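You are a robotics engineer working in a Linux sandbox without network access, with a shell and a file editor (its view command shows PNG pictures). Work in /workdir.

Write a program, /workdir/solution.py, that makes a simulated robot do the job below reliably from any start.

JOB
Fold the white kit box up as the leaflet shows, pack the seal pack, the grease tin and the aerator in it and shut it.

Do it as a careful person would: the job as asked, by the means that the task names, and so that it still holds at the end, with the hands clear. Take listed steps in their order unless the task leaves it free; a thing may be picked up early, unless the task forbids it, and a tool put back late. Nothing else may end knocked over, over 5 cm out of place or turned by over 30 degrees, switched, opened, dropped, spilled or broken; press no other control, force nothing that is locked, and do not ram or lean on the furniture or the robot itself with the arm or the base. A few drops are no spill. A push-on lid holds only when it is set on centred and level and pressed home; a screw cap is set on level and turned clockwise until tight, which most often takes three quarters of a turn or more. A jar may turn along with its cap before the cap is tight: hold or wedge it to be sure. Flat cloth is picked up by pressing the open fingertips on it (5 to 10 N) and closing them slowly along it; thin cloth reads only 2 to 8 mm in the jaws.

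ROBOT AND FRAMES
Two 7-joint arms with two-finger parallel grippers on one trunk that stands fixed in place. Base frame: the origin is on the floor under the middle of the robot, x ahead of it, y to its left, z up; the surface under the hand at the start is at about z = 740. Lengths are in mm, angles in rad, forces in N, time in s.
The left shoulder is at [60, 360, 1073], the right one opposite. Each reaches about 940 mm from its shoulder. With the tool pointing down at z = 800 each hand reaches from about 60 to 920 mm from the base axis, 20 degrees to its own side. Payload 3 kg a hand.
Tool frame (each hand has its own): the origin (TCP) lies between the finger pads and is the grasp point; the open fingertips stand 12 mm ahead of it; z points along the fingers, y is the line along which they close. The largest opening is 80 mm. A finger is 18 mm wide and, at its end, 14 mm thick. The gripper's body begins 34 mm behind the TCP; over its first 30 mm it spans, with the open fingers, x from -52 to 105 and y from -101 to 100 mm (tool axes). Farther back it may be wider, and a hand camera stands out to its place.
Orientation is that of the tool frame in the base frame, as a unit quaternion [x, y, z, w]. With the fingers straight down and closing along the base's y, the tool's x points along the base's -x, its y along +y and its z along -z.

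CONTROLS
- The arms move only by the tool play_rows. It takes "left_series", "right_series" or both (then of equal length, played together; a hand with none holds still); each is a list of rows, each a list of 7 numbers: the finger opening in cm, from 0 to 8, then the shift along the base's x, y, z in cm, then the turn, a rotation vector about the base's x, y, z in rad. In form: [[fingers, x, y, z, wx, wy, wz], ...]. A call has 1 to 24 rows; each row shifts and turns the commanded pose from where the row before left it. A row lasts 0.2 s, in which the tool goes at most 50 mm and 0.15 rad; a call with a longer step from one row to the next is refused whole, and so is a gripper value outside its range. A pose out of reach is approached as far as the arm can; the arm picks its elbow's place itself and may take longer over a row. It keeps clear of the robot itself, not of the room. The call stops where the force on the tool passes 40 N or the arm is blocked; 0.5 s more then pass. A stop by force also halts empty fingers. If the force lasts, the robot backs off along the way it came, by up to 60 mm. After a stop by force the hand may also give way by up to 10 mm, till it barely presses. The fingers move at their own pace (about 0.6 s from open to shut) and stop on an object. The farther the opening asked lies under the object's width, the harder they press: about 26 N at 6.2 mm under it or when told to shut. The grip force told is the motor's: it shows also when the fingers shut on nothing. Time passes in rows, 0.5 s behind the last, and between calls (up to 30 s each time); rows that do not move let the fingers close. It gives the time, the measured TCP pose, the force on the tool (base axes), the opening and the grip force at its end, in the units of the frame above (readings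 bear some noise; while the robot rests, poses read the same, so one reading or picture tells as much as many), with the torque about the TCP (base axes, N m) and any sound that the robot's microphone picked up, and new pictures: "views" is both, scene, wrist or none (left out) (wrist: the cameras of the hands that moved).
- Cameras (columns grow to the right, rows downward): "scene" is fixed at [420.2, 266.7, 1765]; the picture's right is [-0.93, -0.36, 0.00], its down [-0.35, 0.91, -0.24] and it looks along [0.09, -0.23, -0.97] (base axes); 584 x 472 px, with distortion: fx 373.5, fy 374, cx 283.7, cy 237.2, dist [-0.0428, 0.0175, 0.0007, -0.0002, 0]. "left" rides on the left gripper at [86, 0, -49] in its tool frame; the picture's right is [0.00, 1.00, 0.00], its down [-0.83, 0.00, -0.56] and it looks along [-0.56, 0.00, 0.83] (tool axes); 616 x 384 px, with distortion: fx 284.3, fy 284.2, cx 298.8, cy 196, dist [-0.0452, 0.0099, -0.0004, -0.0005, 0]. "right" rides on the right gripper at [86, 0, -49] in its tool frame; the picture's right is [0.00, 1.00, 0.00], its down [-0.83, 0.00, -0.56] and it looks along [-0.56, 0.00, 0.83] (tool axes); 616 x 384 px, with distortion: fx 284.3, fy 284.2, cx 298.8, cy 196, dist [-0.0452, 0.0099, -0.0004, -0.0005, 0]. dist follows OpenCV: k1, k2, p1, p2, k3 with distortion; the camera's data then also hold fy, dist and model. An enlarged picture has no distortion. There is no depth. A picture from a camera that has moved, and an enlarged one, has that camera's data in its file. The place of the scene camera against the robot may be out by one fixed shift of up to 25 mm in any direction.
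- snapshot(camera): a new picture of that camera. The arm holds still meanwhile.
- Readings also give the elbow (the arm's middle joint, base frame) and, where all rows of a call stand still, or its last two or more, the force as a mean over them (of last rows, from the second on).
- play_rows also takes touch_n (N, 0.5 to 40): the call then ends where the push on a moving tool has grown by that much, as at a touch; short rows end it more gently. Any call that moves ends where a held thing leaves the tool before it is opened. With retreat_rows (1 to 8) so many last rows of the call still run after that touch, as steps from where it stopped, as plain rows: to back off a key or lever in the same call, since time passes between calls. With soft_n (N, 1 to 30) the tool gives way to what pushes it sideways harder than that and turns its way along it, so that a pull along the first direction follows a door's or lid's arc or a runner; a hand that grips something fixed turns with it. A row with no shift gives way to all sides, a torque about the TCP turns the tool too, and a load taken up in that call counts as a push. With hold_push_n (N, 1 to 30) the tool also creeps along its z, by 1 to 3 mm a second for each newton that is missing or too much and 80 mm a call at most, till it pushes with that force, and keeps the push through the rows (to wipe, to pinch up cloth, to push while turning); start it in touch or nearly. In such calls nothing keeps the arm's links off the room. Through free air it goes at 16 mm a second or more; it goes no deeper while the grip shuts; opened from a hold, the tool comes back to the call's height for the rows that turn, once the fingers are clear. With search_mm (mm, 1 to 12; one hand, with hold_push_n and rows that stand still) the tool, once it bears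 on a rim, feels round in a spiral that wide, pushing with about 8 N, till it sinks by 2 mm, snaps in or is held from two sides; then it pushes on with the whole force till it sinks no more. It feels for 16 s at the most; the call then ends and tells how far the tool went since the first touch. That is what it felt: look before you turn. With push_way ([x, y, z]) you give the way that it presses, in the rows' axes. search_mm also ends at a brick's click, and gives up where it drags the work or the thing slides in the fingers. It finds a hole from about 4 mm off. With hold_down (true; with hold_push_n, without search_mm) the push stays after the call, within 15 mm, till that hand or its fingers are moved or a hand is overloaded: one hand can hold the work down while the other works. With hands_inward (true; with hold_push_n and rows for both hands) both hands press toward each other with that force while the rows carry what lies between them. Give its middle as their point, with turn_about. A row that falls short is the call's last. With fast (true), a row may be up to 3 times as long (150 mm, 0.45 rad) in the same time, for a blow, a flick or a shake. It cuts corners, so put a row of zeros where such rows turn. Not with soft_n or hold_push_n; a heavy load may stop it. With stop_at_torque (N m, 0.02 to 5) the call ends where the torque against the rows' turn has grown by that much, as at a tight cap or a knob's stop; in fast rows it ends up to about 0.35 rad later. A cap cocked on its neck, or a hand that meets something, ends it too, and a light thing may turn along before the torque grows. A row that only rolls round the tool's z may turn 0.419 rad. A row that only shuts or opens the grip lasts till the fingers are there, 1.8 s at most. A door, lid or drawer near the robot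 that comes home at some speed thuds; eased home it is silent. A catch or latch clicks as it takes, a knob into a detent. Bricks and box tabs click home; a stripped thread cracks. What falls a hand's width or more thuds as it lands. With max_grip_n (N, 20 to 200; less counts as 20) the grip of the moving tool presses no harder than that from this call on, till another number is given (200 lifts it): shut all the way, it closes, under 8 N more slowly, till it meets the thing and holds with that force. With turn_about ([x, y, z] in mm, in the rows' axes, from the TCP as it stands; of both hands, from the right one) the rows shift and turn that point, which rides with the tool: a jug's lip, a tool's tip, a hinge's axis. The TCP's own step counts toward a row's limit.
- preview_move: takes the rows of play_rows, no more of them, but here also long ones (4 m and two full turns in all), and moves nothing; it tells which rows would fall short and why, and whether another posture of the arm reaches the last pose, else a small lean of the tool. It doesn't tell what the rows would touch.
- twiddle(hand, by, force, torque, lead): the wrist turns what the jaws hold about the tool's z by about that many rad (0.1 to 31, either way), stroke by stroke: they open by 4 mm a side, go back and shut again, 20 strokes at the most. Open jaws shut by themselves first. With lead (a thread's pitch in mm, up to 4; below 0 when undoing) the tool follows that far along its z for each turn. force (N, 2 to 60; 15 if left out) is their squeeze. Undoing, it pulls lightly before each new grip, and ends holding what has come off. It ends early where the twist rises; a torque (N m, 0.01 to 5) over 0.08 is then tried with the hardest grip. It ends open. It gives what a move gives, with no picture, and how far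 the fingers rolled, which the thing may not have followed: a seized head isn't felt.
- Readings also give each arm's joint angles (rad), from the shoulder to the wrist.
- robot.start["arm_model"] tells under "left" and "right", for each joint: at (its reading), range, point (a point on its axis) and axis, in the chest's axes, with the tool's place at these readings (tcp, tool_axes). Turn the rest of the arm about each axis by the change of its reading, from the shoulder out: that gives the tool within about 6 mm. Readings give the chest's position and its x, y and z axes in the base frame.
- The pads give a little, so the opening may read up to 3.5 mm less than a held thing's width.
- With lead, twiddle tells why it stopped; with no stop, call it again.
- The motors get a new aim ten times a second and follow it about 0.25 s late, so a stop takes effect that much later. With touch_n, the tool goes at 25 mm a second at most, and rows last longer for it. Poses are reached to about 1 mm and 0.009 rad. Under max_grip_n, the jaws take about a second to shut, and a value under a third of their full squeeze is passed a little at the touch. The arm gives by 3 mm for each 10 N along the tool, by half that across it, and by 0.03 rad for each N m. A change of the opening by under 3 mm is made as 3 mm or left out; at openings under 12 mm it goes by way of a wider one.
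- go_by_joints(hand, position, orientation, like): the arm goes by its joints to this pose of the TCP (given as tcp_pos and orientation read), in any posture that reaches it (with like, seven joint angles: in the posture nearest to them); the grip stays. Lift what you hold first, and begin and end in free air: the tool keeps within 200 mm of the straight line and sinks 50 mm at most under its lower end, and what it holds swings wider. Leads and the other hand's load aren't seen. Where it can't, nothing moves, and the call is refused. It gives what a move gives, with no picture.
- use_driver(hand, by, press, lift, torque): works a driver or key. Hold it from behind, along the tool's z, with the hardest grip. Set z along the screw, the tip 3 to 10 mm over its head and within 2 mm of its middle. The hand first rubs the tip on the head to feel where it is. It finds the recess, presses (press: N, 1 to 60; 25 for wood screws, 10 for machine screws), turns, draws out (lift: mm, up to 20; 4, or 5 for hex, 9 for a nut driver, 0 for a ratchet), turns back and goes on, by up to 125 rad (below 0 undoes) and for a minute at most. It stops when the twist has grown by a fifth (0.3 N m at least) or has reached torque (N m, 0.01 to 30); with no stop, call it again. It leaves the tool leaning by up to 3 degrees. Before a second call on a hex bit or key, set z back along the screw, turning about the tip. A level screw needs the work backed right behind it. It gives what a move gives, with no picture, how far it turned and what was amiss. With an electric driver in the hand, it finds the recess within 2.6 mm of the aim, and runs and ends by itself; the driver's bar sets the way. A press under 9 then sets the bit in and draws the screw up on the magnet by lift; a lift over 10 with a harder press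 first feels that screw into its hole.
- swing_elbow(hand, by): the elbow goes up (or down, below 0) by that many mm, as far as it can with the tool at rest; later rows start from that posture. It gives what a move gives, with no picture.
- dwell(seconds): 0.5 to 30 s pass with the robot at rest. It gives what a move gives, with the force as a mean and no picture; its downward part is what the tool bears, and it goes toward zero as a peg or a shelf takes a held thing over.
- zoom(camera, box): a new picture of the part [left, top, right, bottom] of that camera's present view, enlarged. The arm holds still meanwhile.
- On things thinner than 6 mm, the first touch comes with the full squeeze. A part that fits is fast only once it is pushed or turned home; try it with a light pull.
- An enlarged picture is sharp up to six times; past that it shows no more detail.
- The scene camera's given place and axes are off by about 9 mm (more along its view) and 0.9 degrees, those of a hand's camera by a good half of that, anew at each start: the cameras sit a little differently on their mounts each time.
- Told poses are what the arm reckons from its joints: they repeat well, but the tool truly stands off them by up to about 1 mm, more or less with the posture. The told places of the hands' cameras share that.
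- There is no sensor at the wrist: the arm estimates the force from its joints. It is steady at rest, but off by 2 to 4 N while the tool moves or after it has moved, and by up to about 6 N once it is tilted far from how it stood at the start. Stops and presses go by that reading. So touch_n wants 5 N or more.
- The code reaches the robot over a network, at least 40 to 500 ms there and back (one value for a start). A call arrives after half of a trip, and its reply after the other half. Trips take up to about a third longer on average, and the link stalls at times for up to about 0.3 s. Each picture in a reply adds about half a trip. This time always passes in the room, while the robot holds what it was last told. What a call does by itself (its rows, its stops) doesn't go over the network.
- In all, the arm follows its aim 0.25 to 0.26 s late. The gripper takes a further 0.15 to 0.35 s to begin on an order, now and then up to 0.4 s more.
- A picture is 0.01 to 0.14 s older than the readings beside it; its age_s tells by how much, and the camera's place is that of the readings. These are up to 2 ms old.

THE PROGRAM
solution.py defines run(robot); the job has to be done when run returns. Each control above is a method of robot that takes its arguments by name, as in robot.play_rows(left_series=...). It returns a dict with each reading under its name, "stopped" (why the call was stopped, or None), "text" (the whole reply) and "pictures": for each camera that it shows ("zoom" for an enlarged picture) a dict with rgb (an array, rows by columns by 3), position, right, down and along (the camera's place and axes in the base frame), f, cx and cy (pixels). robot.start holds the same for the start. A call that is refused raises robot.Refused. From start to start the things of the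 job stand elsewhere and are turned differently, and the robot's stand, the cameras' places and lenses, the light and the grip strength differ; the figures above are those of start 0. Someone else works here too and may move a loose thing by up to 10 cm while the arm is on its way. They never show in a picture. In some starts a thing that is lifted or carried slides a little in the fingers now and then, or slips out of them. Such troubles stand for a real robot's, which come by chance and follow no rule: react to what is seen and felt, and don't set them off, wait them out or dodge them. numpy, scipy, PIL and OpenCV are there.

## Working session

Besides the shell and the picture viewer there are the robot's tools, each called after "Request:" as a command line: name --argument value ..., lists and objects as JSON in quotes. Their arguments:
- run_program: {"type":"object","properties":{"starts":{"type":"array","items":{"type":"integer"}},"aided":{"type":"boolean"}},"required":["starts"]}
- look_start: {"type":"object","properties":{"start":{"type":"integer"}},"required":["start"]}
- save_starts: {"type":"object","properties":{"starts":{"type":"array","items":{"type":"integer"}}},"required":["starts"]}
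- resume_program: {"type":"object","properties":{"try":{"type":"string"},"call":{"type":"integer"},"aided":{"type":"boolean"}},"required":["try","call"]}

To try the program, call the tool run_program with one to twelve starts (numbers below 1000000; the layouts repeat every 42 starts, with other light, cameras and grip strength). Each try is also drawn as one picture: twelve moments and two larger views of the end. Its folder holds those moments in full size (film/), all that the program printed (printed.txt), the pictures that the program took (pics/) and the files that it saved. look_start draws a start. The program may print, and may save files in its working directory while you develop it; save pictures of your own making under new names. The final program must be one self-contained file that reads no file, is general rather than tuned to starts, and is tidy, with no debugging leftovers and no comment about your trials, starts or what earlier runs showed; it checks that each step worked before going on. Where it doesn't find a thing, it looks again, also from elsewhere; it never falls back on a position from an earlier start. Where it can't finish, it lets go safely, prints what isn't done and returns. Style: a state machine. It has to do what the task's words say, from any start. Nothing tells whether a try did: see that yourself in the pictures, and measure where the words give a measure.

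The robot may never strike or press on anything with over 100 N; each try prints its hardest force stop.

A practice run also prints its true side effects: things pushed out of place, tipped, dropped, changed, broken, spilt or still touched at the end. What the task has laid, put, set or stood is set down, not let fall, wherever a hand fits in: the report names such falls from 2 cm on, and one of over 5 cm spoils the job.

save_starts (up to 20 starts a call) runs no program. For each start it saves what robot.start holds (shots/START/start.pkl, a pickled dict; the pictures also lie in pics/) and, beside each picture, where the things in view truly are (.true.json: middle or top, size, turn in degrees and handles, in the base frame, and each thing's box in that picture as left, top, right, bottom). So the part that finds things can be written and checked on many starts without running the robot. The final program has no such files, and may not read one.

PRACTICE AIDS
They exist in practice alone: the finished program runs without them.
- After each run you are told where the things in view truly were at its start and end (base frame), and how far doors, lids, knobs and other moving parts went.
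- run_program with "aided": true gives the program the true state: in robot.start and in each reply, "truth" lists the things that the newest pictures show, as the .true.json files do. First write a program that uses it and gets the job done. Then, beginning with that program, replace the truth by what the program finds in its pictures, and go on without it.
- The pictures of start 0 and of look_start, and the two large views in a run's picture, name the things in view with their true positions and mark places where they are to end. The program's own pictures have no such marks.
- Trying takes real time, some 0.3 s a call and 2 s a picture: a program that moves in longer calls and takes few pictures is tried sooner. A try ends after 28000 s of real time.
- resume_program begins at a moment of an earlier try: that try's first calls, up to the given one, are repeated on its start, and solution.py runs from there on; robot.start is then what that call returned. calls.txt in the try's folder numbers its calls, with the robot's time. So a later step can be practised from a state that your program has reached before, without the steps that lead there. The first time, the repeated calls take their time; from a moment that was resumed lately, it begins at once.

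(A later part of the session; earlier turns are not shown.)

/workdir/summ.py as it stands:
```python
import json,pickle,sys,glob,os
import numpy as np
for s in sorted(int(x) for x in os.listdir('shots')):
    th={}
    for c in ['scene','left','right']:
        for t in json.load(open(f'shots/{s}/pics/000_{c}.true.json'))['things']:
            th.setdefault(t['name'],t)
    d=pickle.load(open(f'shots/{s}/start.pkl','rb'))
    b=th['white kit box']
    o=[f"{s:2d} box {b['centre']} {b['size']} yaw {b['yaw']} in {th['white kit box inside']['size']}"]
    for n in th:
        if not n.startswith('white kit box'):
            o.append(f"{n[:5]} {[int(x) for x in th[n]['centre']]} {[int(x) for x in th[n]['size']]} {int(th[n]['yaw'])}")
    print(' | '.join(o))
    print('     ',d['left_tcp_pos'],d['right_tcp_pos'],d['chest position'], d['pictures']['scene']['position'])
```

View /workdir/m0.png

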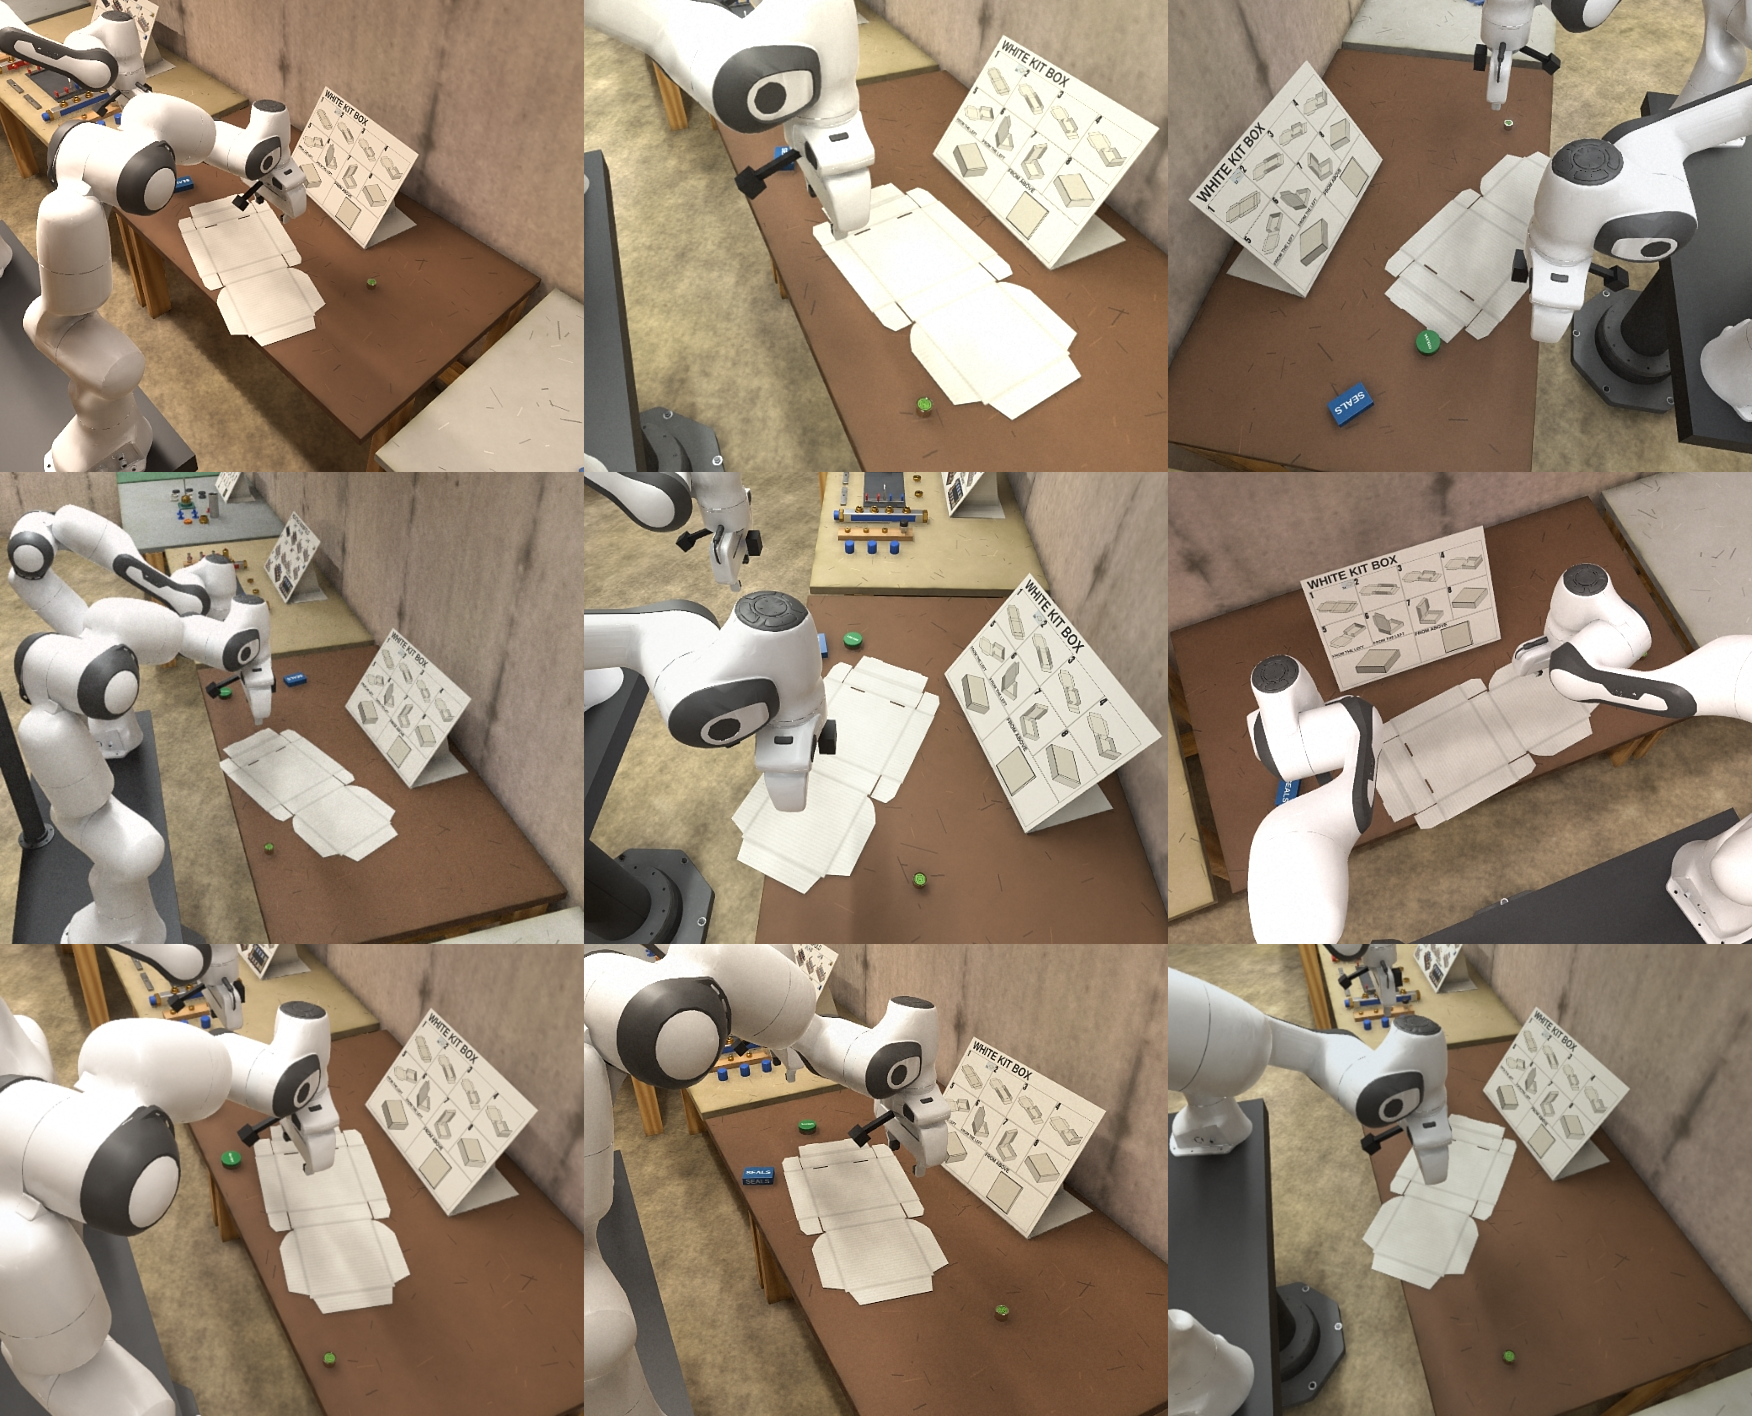

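View /workdir/m1.png

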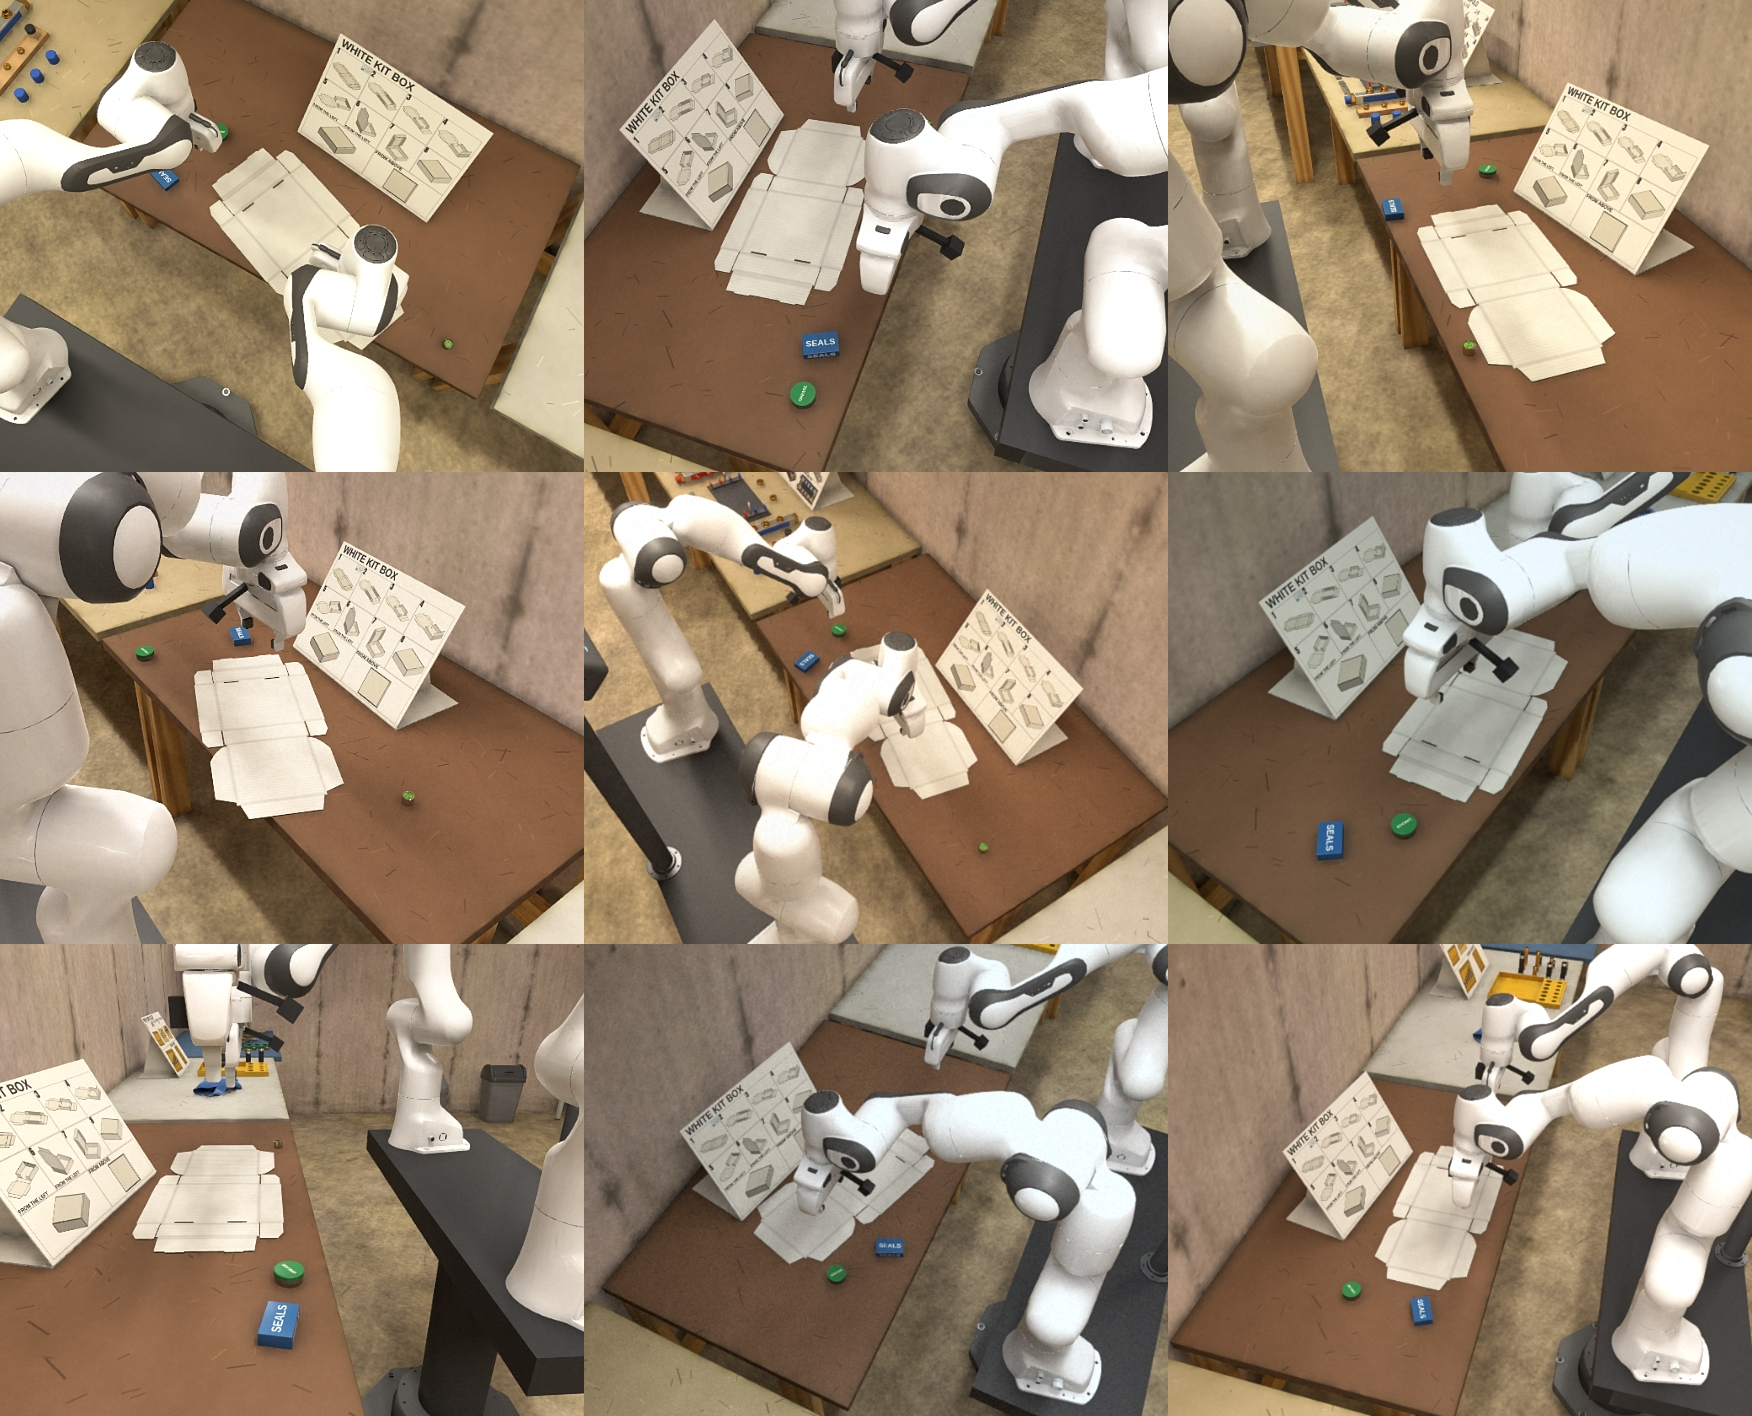

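```bash
cd /workdir; cat > solution.py <<'E'
import numpy as np, json
from PIL import Image
def run(robot):
    print(json.dumps(robot.start.get('truth'),default=str))
    r=robot.zoom(camera='scene',box=[125,50,345,230])
    Image.fromarray(r['pictures']['zoom']['rgb']).save('leaf.png')
    print(r['text'])
    for i,b in enumerate([[135,85,235,165],[220,65,320,145],[145,135,245,215],[230,115,330,195]]):
        r=robot.zoom(camera='scene',box=b)
    print({k:(v if k!='rgb' else v.shape) for k,v in r['pictures']['zoom'].items()})
E
python3 summ.py | tail -4; python3 -c "
import json
for s in range(42):
  for c in ['scene','left','right']:
    for t in json.load(open(f'shots/{s}/pics/000_{c}.true.json'))['things']:
        if 'leaf' in t['name']: print(s,t)
"
```

```text
40 box [582.0, 147.0, 741.0] [183.0, 193.0, 3.0] yaw -177.0 in [156.0, 156.0] | seal  [786, 392, 750] [70, 45, 20] 121 | greas [563, 403, 750] [48, 48, 20] -131 | aerat [579, -304, 749] [24, 24, 19] 81
      [407.8, 333.0, 1037.8] [524.0, -33.2, 973.9] [-0.1, 0.0, 1073.2] [ 444.7  783.  1348.5]
41 box [541.0, -53.0, 741.0] [183.0, 193.0, 3.0] yaw -158.0 in [156.0, 156.0] | seal  [555, 242, 750] [70, 45, 20] -57 | greas [539, 396, 750] [48, 48, 20] 163 | aerat [463, -385, 749] [24, 24, 19] 102
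      [502.8, 231.4, 985.5] [603.1, -303.5, 1005.3] [-0.1, -0.0, 1072.9] [  225.9 -1062.9  1582.2]
33 {'name': 'leaflet', 'centre': [921.0, -8.0, 873.0], 'size': [420.0, 193.0, 265.0], 'yaw': -86.0, 'tilt': 0, 'foot_top_z': [740.0, 1005.0], 'box': [117, -10, 343, 167]}
33 {'name': 'leaflet', 'centre': [921.0, -8.0, 873.0], 'size': [420.0, 193.0, 265.0], 'yaw': -86.0, 'tilt': 0, 'foot_top_z': [740.0, 1005.0], 'box': [-24, 276, 225, 402]}
33 {'name': 'leaflet', 'centre': [921.0, -8.0, 873.0], 'size': [420.0, 193.0, 265.0], 'yaw': -86.0, 'tilt': 0, 'foot_top_z': [740.0, 1005.0], 'box': [265, 232, 621, 402]}
```

Request:
run_program --starts '[6]' --aided true

```text
start 6: the program ran to its end; ended at 1 s after 5 calls; force stops 0; side effects: none; picture: runs/004_start6/film.png
truly, at the start (base frame, mm): white kit box middle [525.0, 43.0, 741.0], turned -172.0 degrees; seal pack middle [567.0, 428.0, 750.0], turned 154.0 degrees; white kit box inside top [525.0, 41.0, 743.0], turned -172.0 degrees; grease tin middle [680.0, 375.0, 750.0], turned -2.0 degrees; aerator middle [581.0, -484.0, 749.0], turned -43.0 degrees; white kit box lid middle [557.0, -191.0, 741.0], turned to 0.0 degrees (shut 90.0, open 0.0); white kit box right lid wing middle [452.0, -209.0, 741.0], turned to 0.0 degrees (shut 90.0, open 0.0); white kit box back wall middle [541.0, -77.0, 741.0], turned to -0.0 degrees (shut 90.0, open 0.0); white kit box lid flap middle [572.0, -301.0, 741.0], turned to 0.0 degrees (shut 90.0, open 0.0); white kit box right back ear middle [427.0, -92.0, 741.0], turned to 0.0 degrees (shut 90.0, open 0.0); white kit box inner wall middle [501.0, 216.0, 741.0], turned to 0.0 degrees (shut 90.0, open 0.0); white kit box left lid wing middle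 [662.0, -180.0, 741.0], turned to 0.0 degrees (shut 90.0, open 0.0); white kit box wall top middle [505.0, 190.0, 741.0], turned to -0.0 degrees (shut 90.0, open 0.0); white kit box front wall middle [508.0, 163.0, 741.0], turned to -0.0 degrees (shut 90.0, open 0.0); white kit box left back ear middle [655.0, -61.0, 741.0], turned to 0.0 degrees (shut 90.0, open 0.0); white kit box left front ear middle [623.0, 180.0, 741.0], turned to -0.0 degrees (shut 90.0, open 0.0)
truly, at the end (base frame, mm): white kit box middle [525.0, 43.0, 741.0], turned -172.0 degrees; seal pack middle [567.0, 428.0, 750.0], turned 154.0 degrees; white kit box inside top [525.0, 41.0, 743.0], turned -172.0 degrees; grease tin middle [680.0, 375.0, 750.0], turned -2.0 degrees; aerator middle [581.0, -484.0, 749.0], turned -43.0 degrees; white kit box lid middle [557.0, -191.0, 741.0], turned to 0.0 degrees (shut 90.0, open 0.0); white kit box right lid wing middle [452.0, -209.0, 741.0], turned to 0.0 degrees (shut 90.0, open 0.0); white kit box back wall middle [541.0, -77.0, 741.0], turned to -0.0 degrees (shut 90.0, open 0.0); white kit box lid flap middle [572.0, -301.0, 741.0], turned to 0.0 degrees (shut 90.0, open 0.0); white kit box right back ear middle [427.0, -92.0, 741.0], turned to 0.0 degrees (shut 90.0, open 0.0); white kit box inner wall middle [501.0, 216.0, 741.0], turned to 0.0 degrees (shut 90.0, open 0.0); white kit box left lid wing middle [662.0, -180.0, 741.0], turned to 0.0 degrees (shut 90.0, open 0.0); white kit box wall top middle [505.0, 190.0, 741.0], turned to -0.0 degrees (shut 90.0, open 0.0); white kit box front wall middle [508.0, 163.0, 741.0], turned to -0.0 degrees (shut 90.0, open 0.0); white kit box left back ear middle [655.0, -61.0, 741.0], turned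 to 0.0 degrees (shut 90.0, open 0.0); white kit box left front ear middle [623.0, 180.0, 741.0], turned to -0.0 degrees (shut 90.0, open 0.0)
truly, parts that move: white kit box lid turns from 90 (shut) to 0 (open) degrees: 0 at the start, 0 to 0 on the way, 0 at the end; white kit box right lid wing turns from 90 (shut) to 0 (open) degrees: 0 at the start, 0 to 0 on the way, 0 at the end; white kit box back wall turns from 90 (shut) to 0 (open) degrees: -0 at the start, -0 to -0 on the way, -0 at the end; white kit box lid flap turns from 90 (shut) to 0 (open) degrees: 0 at the start, 0 to 0 on the way, 0 at the end; white kit box right back ear turns from 90 (shut) to 0 (open) degrees: 0 at the start, 0 to 0 on the way, 0 at the end; white kit box inner wall turns from 90 (shut) to 0 (open) degrees: 0 at the start, 0 to 0 on the way, 0 at the end; white kit box left lid wing turns from 90 (shut) to 0 (open) degrees: 0 at the start, 0 to 0 on the way, 0 at the end; white kit box wall top turns from 90 (shut) to 0 (open) degrees: -0 at the start, -0 to -0 on the way, -0 at the end
 741.0], "now": 0.0, "shut_open": [90.0, 0.0]}, {"name": "white kit box right lid wing", "centre": [452.0, -209.0, 741.0], "handles": [[441.0, -221.0, 741.0]], "moves": "turns", "axis": [-0.14, 0.99, 0.0], "pivot": [471.0, -203.0, 741.0], "now": 0.0, "shut_open": [90.0, 0.0]}, {"name": "white kit box back wall", "centre": [541.0, -77.0, 741.0], "moves": "turns", "axis": [-0.99, -0.14, 0.0], "pivot": [538.0, -53.0, 741.0], "now": -0.0, "shut_open": [90.0, 0.0]}, {"name": "white kit box lid flap", "centre": [572.0, -301.0, 741.0], "handles": [[573.0, -313.0, 741.0]], "moves": "turns", "axis": [-0.99, -0.14, 0.0], "pivot": [569.0, -282.0, 741.0], "now": 0.0, "shut_open": [90.0, 0.0]}, {"name":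 "white kit box right back ear", "centre": [427.0, -92.0, 741.0], "handles": [[434.0, -112.0, 741.0]], "moves": "turns", "axis": [-0.99, -0.14, 0.0], "pivot": [422.0, -65.0, 741.0], "now": 0.0, "shut_open": [90.0, 0.0]}, {"name": "white kit box inner wall", "centre": [501.0, 216.0, 741.0], "handles": [[499.0, 232.0, 741.0]], "moves": "turns", "axis": [0.99, 0.14, 0.0], "pivot": [504.0, 193.0, 741.0], "now": 0.0, "shut_open": [90.0, 0.0]}, {"name": "white kit box left lid wing", "centre": [662.0, -180.0, 741.0], "handles": [[677.0, -189.0, 741.0]], "moves": "turns", "axis": [0.14, -0.99, 0.0], "pivot": [643.0, -179.0, 741.0], "now": 0.0, "shut_open": [90.0, 0.0]}, {"name": "white kit box wall top", "centre": [505.0, 190.0, 741.0], "moves": "turns", "axis": [0.99, 0.14, 0.0], "pivot": [505.0, 186.0, 741.0], "now": -0.0, "shut_open": [90.0, 0.0]}, {"name": "white kit box front wall", "centre": [508.0, 163.0, 741.0], "moves": "turns", "axis": [0.99, 0.14, 0.0], "pivot": [512.0, 139.0, 741.0], "now": -0.0, "shut_open": [90.0, 0.0]}, {"name": "white kit box left back ear", "centre": [655.0, -61.0, 741.0], "handles": [[649.0, -82.0, 741.0]], "moves": "turns", "axis": [-0.99, -0.14, 0.0], "pivot": [653.0, -34.0, 741.0], "now": 0.0, "shut_open": [90.0, 0.0]}, {"name": "white kit box left front ear", "centre": [623.0, 180.0, 741.0], "handles": [[610.0, 201.0, 741.0]], "moves": "turns", "axis": [0.99, 0.14, 0.0], "pivot": [627.0, 151.0, 741.0], "now": -0.0, "shut_open": [90.0, 0.0]}]
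2.62 times; it has an f, cx and cy of its own
{'position': array([  63.5,  199.5, 2089.2]), 'right': array([-0.3655, -0.9308,  0.    ]), 'down': array([-0.8505,  0.334 , -0.4064]), 'along': array([ 0.3783, -0.1486, -0.9137]), 'f': 3604.7, 'cx': 313.3, 'cy': 716.6, 'age_s': 0.021, 'rgb': (475, 584, 3)}
```

```bash
cd /workdir; ls -R runs/004_start6 | head -50; cat runs/004_start6/calls.txt; python3 - <<'E'
from PIL import Image
import glob
fs=sorted(glob.glob('/workdir/runs/004_start6/pics/*zoom*.png'))
print(fs)
W=Image.new('RGB',(584*2,475*2))
for i,f in enumerate(fs[1:]):
    W.paste(Image.open(f),(584*(i%2),475*(i//2)))
W=W.resize((584*3,int(475*3)),Image.LANCZOS)
W.save('/workdir/m0.png')
E
```

```text
runs/004_start6:
calls.txt
film
film.png
leaf.png
pics
printed.txt
solution.py

runs/004_start6/film:
00_0s.png
01_0s.png
02_0s.png
03_0s.png
04_0s.png
05_0s.png
06_1s.png
07_1s.png
08_1s.png
09_1s.png
10_1s.png
11_1s.png

runs/004_start6/pics:
000_left.json
000_left.png
000_right.json
000_right.png
000_scene.json
000_scene.png
001_zoom.json
001_zoom.png
002_zoom.json
002_zoom.png
003_zoom.json
003_zoom.png
004_zoom.json
004_zoom.png
005_zoom.json
005_zoom.png
1 0.1 s zoom
2 0.5 s zoom
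3 0.6 s zoom
4 0.8 s zoom
5 0.9 s zoom
['/workdir/runs/004_start6/pics/001_zoom.png', '/workdir/runs/004_start6/pics/002_zoom.png', '/workdir/runs/004_start6/pics/003_zoom.png', '/workdir/runs/004_start6/pics/004_zoom.png', '/workdir/runs/004_start6/pics/005_zoom.png']
```

View /workdir/m0.png

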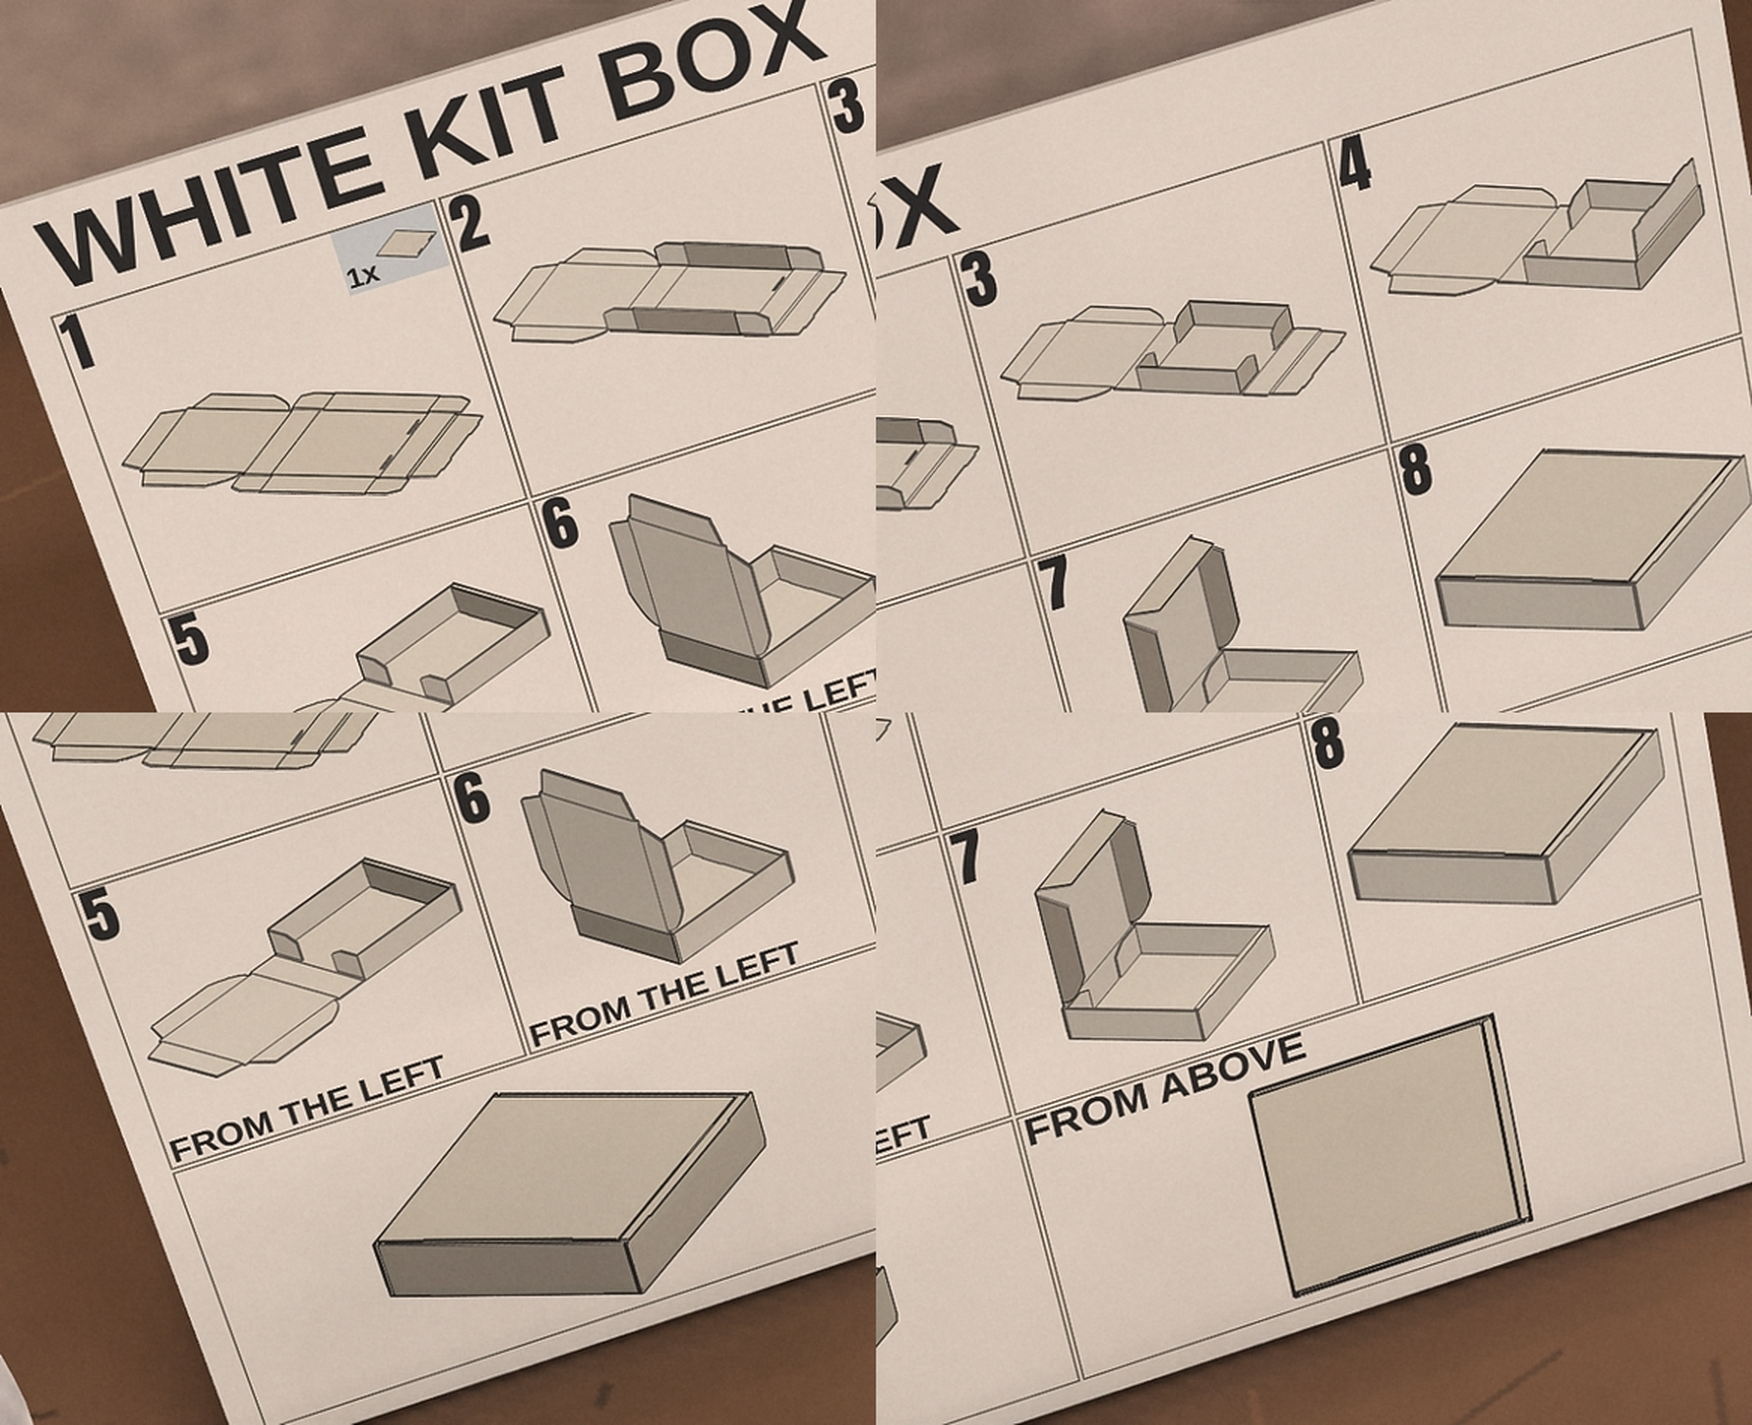

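```bash
cd /workdir; which gcc cc g++ clang; cat > geo.py <<'E'
import json,numpy as np,collections
acc=collections.defaultdict(list)
for s in range(42):
    th={}
    for c in ['scene','left','right']:
        for t in json.load(open(f'shots/{s}/pics/000_{c}.true.json'))['things']:
            th.setdefault(t['name'],t)
    b=th['white kit box']; 
    # refine yaw from lid flap / lid
    a=np.radians(b['yaw']); c=np.array(b['centre'])
    for n in ['white kit box lid flap','white kit box lid']:
        if n in th:
            d=np.array(th[n]['centre'])-c; a=np.arctan2(d[1],d[0])-np.pi/2; break
    R=np.array([[np.cos(a),-np.sin(a),0],[np.sin(a),np.cos(a),0],[0,0,1]])
    for n,t in th.items():
        if 'pivot' in t:
            h=t.get('handles',[[np.nan]*3])[0]
            acc[n].append(np.r_[R.T@(t['centre']-c),R.T@(t['pivot']-c),R.T@np.array(t['axis']),R.T@(h-c)])
np.set_printoptions(precision=1,suppress=True,linewidth=200)
for n,v in acc.items():
    v=np.array(v); m=v.mean(0)
    print(n[14:].ljust(16),len(v),'c',m[:2],'piv',m[3:5],'ax',m[6:9],'h',m[9:11])
E
python3 geo.py
```

```text
back wall        42 c [  0.  120.8] piv [ 0.  96.6] ax [1. 0. 0.] h [nan nan]
lid              41 c [  0.  236.4] piv [  0.  144.7] ax [1. 0. 0.] h [nan nan]
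right back ear   35 c [115.5 120.2] piv [116.2  93.3] ax [1. 0. 0.] h [111.4 140.8]
right lid wing   38 c [105.9 239.5] piv [ 87.  236.4] ax [ 0. -1.  0.] h [119.  250.4]
left back ear    31 c [-115.4  120.4] piv [-116.2   93.3] ax [ 1. -0.  0.] h [-105.9  140.8]
left lid wing    35 c [-105.8  239.4] piv [-87.  236.4] ax [-0.  1.  0.] h [-118.9  250.4]
lid flap         39 c [  0.  347.3] piv [  0.1 327.6] ax [1. 0. 0.] h [  0.1 359.7]
right side       33 c [115.8   0.2] piv [91.6  0.2] ax [-0. -1.  0.] h [nan nan]
left side        17 c [-115.7   -0.1] piv [-91.5  -0.1] ax [-0.  1.  0.] h [nan nan]
right front ear  35 c [ 115.7 -122.4] piv [116.3 -93.1] ax [-1. -0.  0.] h [ 111.3 -145.1]
inner wall       35 c [   0. -175.] piv [   0.1 -151.4] ax [-1. -0.  0.] h [   0.  -190.7]
front wall       31 c [   0.2 -120.8] piv [  0.1 -96.6] ax [-1. -0.  0.] h [nan nan]
wall top         32 c [  -0.  -148.1] piv [   0.1 -144.5] ax [-1. -0.  0.] h [nan nan]
left front ear   15 c [-115.5 -122.5] piv [-116.1  -93.3] ax [-1. -0.  0.] h [-105.7 -145.2]which: no gcc in (/usr/local/sbin:/usr/local/bin:/usr/sbin:/usr/bin:/sbin:/bin)
which: no cc in (/usr/local/sbin:/usr/local/bin:/usr/sbin:/usr/bin:/sbin:/bin)
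which: no g++ in (/usr/local/sbin:/usr/local/bin:/usr/sbin:/usr/bin:/sbin:/bin)
which: no clang in (/usr/local/sbin:/usr/local/bin:/usr/sbin:/usr/bin:/sbin:/bin)
```

```bash
mkdir -p /workdir/dev; cd /workdir/dev; cat > lib.py <<'E'
import numpy as np, json, math
from scipy.spatial.transform import Rotation as Rot
from PIL import Image
import cv2
np.set_printoptions(precision=1,suppress=True,linewidth=200)
A=lambda *a: np.array(a,float)
def unit(v):
    v=np.asarray(v,float); return v/np.linalg.norm(v)
def rot(axis,deg):
    return Rot.from_rotvec(unit(axis)*math.radians(deg)).as_matrix()
def frame(z,y):
    z=unit(z); y=np.asarray(y,float); y=unit(y-z*(y@z)); return np.column_stack([np.cross(y,z),y,z])
DOWN=frame([0,0,-1],[0,1,0])
SHORT={'back wall':'bw','lid':'lid','right back ear':'rbe','right lid wing':'rw','left back ear':'lbe','left lid wing':'lw','lid flap':'flap','right side':'rs','left side':'ls','right front ear':'rfe','left front ear':'lfe','inner wall':'iw','front wall':'fw','wall top':'wt'}
class Bot:
    def __init__(s,robot):
        s.r=robot; s.last=robot.start
        s.p={}; s.R={}; s.g={}
        s.truth={}
        for h in('left','right'):
            s.sync(h); s.g[h]=s.last[h+'_finger_gap']
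        s.note(robot.start)
    def note(s,r):
        for t in r.get('truth') or []: s.truth[t['name']]=t
    def pos(s,h): return np.array(s.last[h+'_tcp_pos'],float)
    def ori(s,h): return Rot.from_quat(s.last[h+'_orientation']).as_matrix()
    def force(s,h): return np.array(s.last[h+'_contact_force'],float)
    def sync(s,h):
        s.p[h]=s.pos(h); s.R[h]=s.ori(h)
    def take(s,r):
        s.last={**s.last,**r}; s.note(r); return r
    def rows(s,h,way,n_list):
        out=[]; p,R,g=s.p[h],s.R[h],s.g[h]
        for (p1,R1,g1),n in zip(way,n_list):
            w=Rot.from_matrix(R1@R.T).as_rotvec()
            for i in range(n):
                out.append([g1/10,*((p1-p)/n/10),*(w/n)])
            p,R,g=p1,R1,g1
        return out
    def go(s,left=None,right=None,step=40,turn=0.13,**kw):
        """each: list of (p,R,g) way points, None keeps"""
        ways={}
        for h,w in(('left',left),('right',right)):
            if w is None: continue
            if isinstance(w,tuple): w=[w]
            p,R,g=s.p[h],s.R[h],s.g[h]; o=[]
            for q in w:
                q=tuple(q)+(None,)*(3-len(q))
                p=p if q[0] is None else np.array(q[0],float); R=R if q[1] is None else q[1]; g=g if q[2] is None else q[2]
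                o.append((p,R,g))
            ways[h]=o
        m=max(len(w) for w in ways.values())
        for w in ways.values(): w+= [w[-1]]*(m-len(w))
        ns=[]
        for i in range(m):
            n=1
            for h,w in ways.items():
                p,R=(s.p[h],s.R[h]) if i==0 else w[i-1][:2]
                n=max(n,math.ceil(np.linalg.norm(w[i][0]-p)/step-1e-6),math.ceil(Rot.from_matrix(w[i][1]@R.T).magnitude()/turn-1e-6))
            ns.append(n)
        rows={h:s.rows(h,w,ns) for h,w in ways.items()}
        N=sum(ns); views=kw.pop('views',None)
        for k in range(0,N,24):
            a={h+'_series':[[float(x) for x in r] for r in rows[h][k:k+24]] for h in rows}
            if views and k+24>=N: a['views']=views
            r=s.take(s.r.play_rows(**a,**kw))
            if r['stopped']:
                print('STOP:',r['stopped'])
                for h in ways: s.sync(h); s.g[h]=ways[h][-1][2]
                return r
        for h,w in ways.items():
            s.p[h],s.R[h],s.g[h]=w[-1]
            if any(k in kw for k in('hold_push_n','soft_n')): s.sync(h)
        return r
    def one(s,h,p=None,R=None,g=None,**kw):
        return s.go(**{h:[(p,R,g)]},**kw)
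    def snap(s,cam='scene'):
        return s.take(s.r.snapshot(camera=cam))
    def angles(s):
        return ' '.join(f"{SHORT[n[14:]]}={t['now']:.0f}" for n,t in s.truth.items() if 'now' in t and n[14:] in SHORT)
    def box(s):
        b=s.truth['white kit box']; a=math.radians(b['yaw']); c=np.array(b['centre'])
        for n in ['white kit box lid flap','white kit box lid']:
            if n in s.truth and abs(s.truth['white kit box back wall']['now'])<3:
                d=np.array(s.truth[n]['centre'])-c; a=np.arctan2(d[1],d[0])-np.pi/2; break
        s.B=rot([0,0,1],math.degrees(a)); s.c=A(c[0],c[1],740)
    def W(s,*v): return s.c+s.B@np.array(v if len(v)==3 else v[0],float)
    def V(s,*v): return s.B@np.array(v if len(v)==3 else v[0],float)
    def L(s,p): return s.B.T@(np.asarray(p)-s.c)
    def rep(s,tag=''):
        b=s.truth.get('white kit box',{})
        o=f"[{tag}] t={s.last['clock']:.0f}"
        for h in('left','right'):
            o+=f" {h[0]}:{s.L(s.pos(h))} F{s.B.T@s.force(h)} g{s.last[h+'_finger_gap']:.0f}"
        print(o); print('     ',s.angles(),'| box',s.L(b['centre']),b['yaw'],b['tilt'])
E
cat > e1.py <<'E'
def run(robot):
    b=Bot(robot); b.box()
    b.go(left=(A(500,400,1050),DOWN))
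    T=rot([0,1,0],34)@DOWN
    for y in(-100,60,250):
        c=b.W(0,y,0)+A(0,0,260)
        r=b.one('right',c-T@A(86,0,-49),T,views='wrist')
        print(r['text'])
        print([t['name'] for t in r['truth']])
        for bx in([150,0,450,192],[150,192,450,384]):
            robot.zoom(camera='right',box=bx)
    r=b.one('right',b.p['right']+A(0,0,10))
    print(r.keys()); print(r.get('truth'))
E
cat > mk.sh <<'E'
#!/bin/bash
cd /workdir/dev; cat lib.py "$@" > ../solution.py; python3 -m py_compile ../solution.py
E
chmod +x mk.sh; ./mk.sh e1.py
```

```text
(no output)
```

Request:
run_program --starts '[16]' --aided true

```text
start 16: the program ran to its end; ended at 11 s after 11 calls; force stops 0; side effects: none; picture: runs/005_start16/film.png
truly, at the start (base frame, mm): white kit box middle [595.0, 16.0, 741.0], turned 179.0 degrees; seal pack middle [482.0, 419.0, 750.0], turned -103.0 degrees; white kit box inside top [595.0, 14.0, 743.0], turned 179.0 degrees; grease tin middle [461.0, 301.0, 750.0], turned -56.0 degrees; aerator middle [447.0, -335.0, 749.0], turned -102.0 degrees; white kit box back wall middle [592.0, -105.0, 741.0], turned to -0.0 degrees (shut 90.0, open 0.0); white kit box right back ear middle [477.0, -102.0, 741.0], turned to 0.0 degrees (shut 90.0, open 0.0); white kit box right side middle [480.0, 18.0, 741.0], turned to 0.0 degrees (shut 90.0, open 0.0); white kit box lid middle [590.0, -221.0, 741.0], turned to 0.0 degrees (shut 90.0, open 0.0); white kit box left back ear middle [708.0, -107.0, 741.0], turned to 0.0 degrees (shut 90.0, open 0.0); white kit box right lid wing middle [484.0, -221.0, 741.0], turned to 0.0 degrees (shut 90.0, open 0.0); white kit box left side middle [711.0, 13.0, 741.0],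 turned to 0.0 degrees (shut 90.0, open 0.0); white kit box left lid wing middle [695.0, -226.0, 741.0], turned to 0.0 degrees (shut 90.0, open 0.0); white kit box front wall middle [598.0, 136.0, 741.0], turned to -0.0 degrees (shut 90.0, open 0.0); white kit box right front ear middle [483.0, 141.0, 741.0], turned to -0.0 degrees (shut 90.0, open 0.0); white kit box lid flap middle [587.0, -332.0, 741.0], turned to 0.0 degrees (shut 90.0, open 0.0)
truly, at the end (base frame, mm): white kit box middle [595.0, 16.0, 741.0], turned 179.0 degrees; seal pack middle [482.0, 419.0, 750.0], turned -103.0 degrees; white kit box inside top [595.0, 14.0, 743.0], turned 179.0 degrees; grease tin middle [461.0, 301.0, 750.0], turned -56.0 degrees; aerator middle [447.0, -335.0, 749.0], turned -102.0 degrees; white kit box lid middle [590.0, -221.0, 741.0], turned to 0.0 degrees (shut 90.0, open 0.0); white kit box lid flap middle [587.0, -332.0, 741.0], turned to 0.0 degrees (shut 90.0, open 0.0); white kit box left lid wing middle [695.0, -226.0, 741.0], turned to 0.0 degrees (shut 90.0, open 0.0); white kit box right lid wing middle [484.0, -221.0, 741.0], turned to 0.0 degrees (shut 90.0, open 0.0); white kit box back wall middle [592.0, -105.0, 741.0], turned to -0.0 degrees (shut 90.0, open 0.0); white kit box left back ear middle [708.0, -107.0, 741.0], turned to 0.0 degrees (shut 90.0, open 0.0); white kit box right back ear middle [477.0, -102.0, 741.0], turned to 0.0 degrees (shut 90.0, open 0.0); white kit box left side middle [711.0, 13.0, 741.0], turned to 0.0 degrees (shut 90.0, open 0.0); white kit box right side middle [480.0, 18.0, 741.0], turned to 0.0 degrees (shut 90.0, open 0.0); white kit box inner wall middle [600.0, 191.0, 741.0], turned to 0.0 degrees (shut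 90.0, open 0.0); white kit box wall top middle [599.0, 164.0, 741.0], turned to -0.0 degrees (shut 90.0, open 0.0)
truly, parts that move: white kit box back wall turns from 90 (shut) to 0 (open) degrees: -0 at the start, -0 to -0 on the way, -0 at the end; white kit box right back ear turns from 90 (shut) to 0 (open) degrees: 0 at the start, 0 to 0 on the way, 0 at the end; white kit box right side turns from 90 (shut) to 0 (open) degrees: 0 at the start, 0 to 0 on the way, 0 at the end; white kit box lid turns from 90 (shut) to 0 (open) degrees: 0 at the start, 0 to 0 on the way, 0 at the end; white kit box left back ear turns from 90 (shut) to 0 (open) degrees: 0 at the start, 0 to 0 on the way, 0 at the end; white kit box right lid wing turns from 90 (shut) to 0 (open) degrees: 0 at the start, 0 to 0 on the way, 0 at the end; white kit box left side turns from 90 (shut) to 0 (open) degrees: 0 at the start, 0 to 0 on the way, 0 at the end; white kit box left lid wing turns from 90 (shut) to 0 (open) degrees: 0 at the start, 0 to 0 on the way, 0 at the end
'size': [48.0, 48.0, 20.0], 'yaw': -56.0, 'tilt': 0, 'foot_top_z': [740.0, 760.0]}, {'name': 'aerator', 'centre': [447.0, -335.0, 749.0], 'size': [24.0, 24.0, 19.0], 'yaw': -102.0, 'tilt': 0, 'foot_top_z': [740.0, 759.0]}, {'name': 'white kit box lid', 'centre': [590.0, -221.0, 741.0], 'moves': 'turns', 'axis': [-1.0, 0.02, 0.0], 'pivot': [592.0, -129.0, 741.0], 'now': 0.0, 'shut_open': [90.0, 0.0]}, {'name': 'white kit box lid flap', 'centre': [587.0, -332.0, 741.0], 'handles': [[587.0, -344.0, 741.0]], 'moves': 'turns', 'axis': [-1.0, 0.02, 0.0], 'pivot': [587.0, -312.0, 741.0], 'now': 0.0, 'shut_open': [90.0, 0.0]}, {'name': 'white kit box left lid wing', 'centre': [695.0, -226.0, 741.0], 'handles': [[708.0, -238.0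, 741.0]], 'moves': 'turns', 'axis': [-0.02, -1.0, 0.0], 'pivot': [677.0, -223.0, 741.0], 'now': 0.0, 'shut_open': [90.0, 0.0]}, {'name': 'white kit box right lid wing', 'centre': [484.0, -221.0, 741.0], 'handles': [[470.0, -232.0, 741.0]], 'moves': 'turns', 'axis': [0.02, 1.0, 0.0], 'pivot': [503.0, -219.0, 741.0], 'now': 0.0, 'shut_open': [90.0, 0.0]}, {'name': 'white kit box back wall', 'centre': [592.0, -105.0, 741.0], 'moves': 'turns', 'axis': [-1.0, 0.02, 0.0], 'pivot': [593.0, -81.0, 741.0], 'now': -0.0, 'shut_open': [90.0, 0.0]}, {'name': 'white kit box left back ear', 'centre': [708.0, -107.0, 741.0], 'handles': [[698.0, -128.0, 741.0]], 'moves': 'turns', 'axis': [-1.0, 0.02, 0.0], 'pivot': [709.0, -80.0, 741.0], 'now': 0.0, 'shut_open': [90.0, 0.0]}, {'name': 'white kit box right back ear', 'centre': [477.0, -102.0, 741.0], 'handles': [[481.0, -122.0, 741.0]], 'moves': 'turns', 'axis': [-1.0, 0.02, 0.0], 'pivot': [477.0, -75.0, 741.0], 'now': 0.0, 'shut_open': [90.0, 0.0]}, {'name': 'white kit box left side', 'centre': [711.0, 13.0, 741.0], 'moves': 'turns', 'axis': [-0.02, -1.0, 0.0], 'pivot': [687.0, 13.0, 741.0], 'now': 0.0, 'shut_open': [90.0, 0.0]}, {'name': 'white kit box right side', 'centre': [480.0, 18.0, 741.0], 'moves': 'turns', 'axis': [0.02, 1.0, 0.0], 'pivot': [504.0, 18.0, 741.0], 'now': 0.0, 'shut_open': [90.0, 0.0]}, {'name': 'white kit box inner wall', 'centre': [600.0, 191.0, 741.0], 'handles': [[600.0, 206.0, 741.0]], 'moves': 'turns', 'axis': [1.0, -0.02, 0.0], 'pivot': [599.0, 167.0, 741.0], 'now': 0.0, 'shut_open': [90.0, 0.0]}, {'name': 'white kit box wall top', 'centre': [599.0, 164.0, 741.0], 'moves': 'turns', 'axis': [1.0, -0.02, 0.0], 'pivot': [599.0, 160.0, 741.0], 'now': -0.0, 'shut_open': [90.0, 0.0]}]
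```

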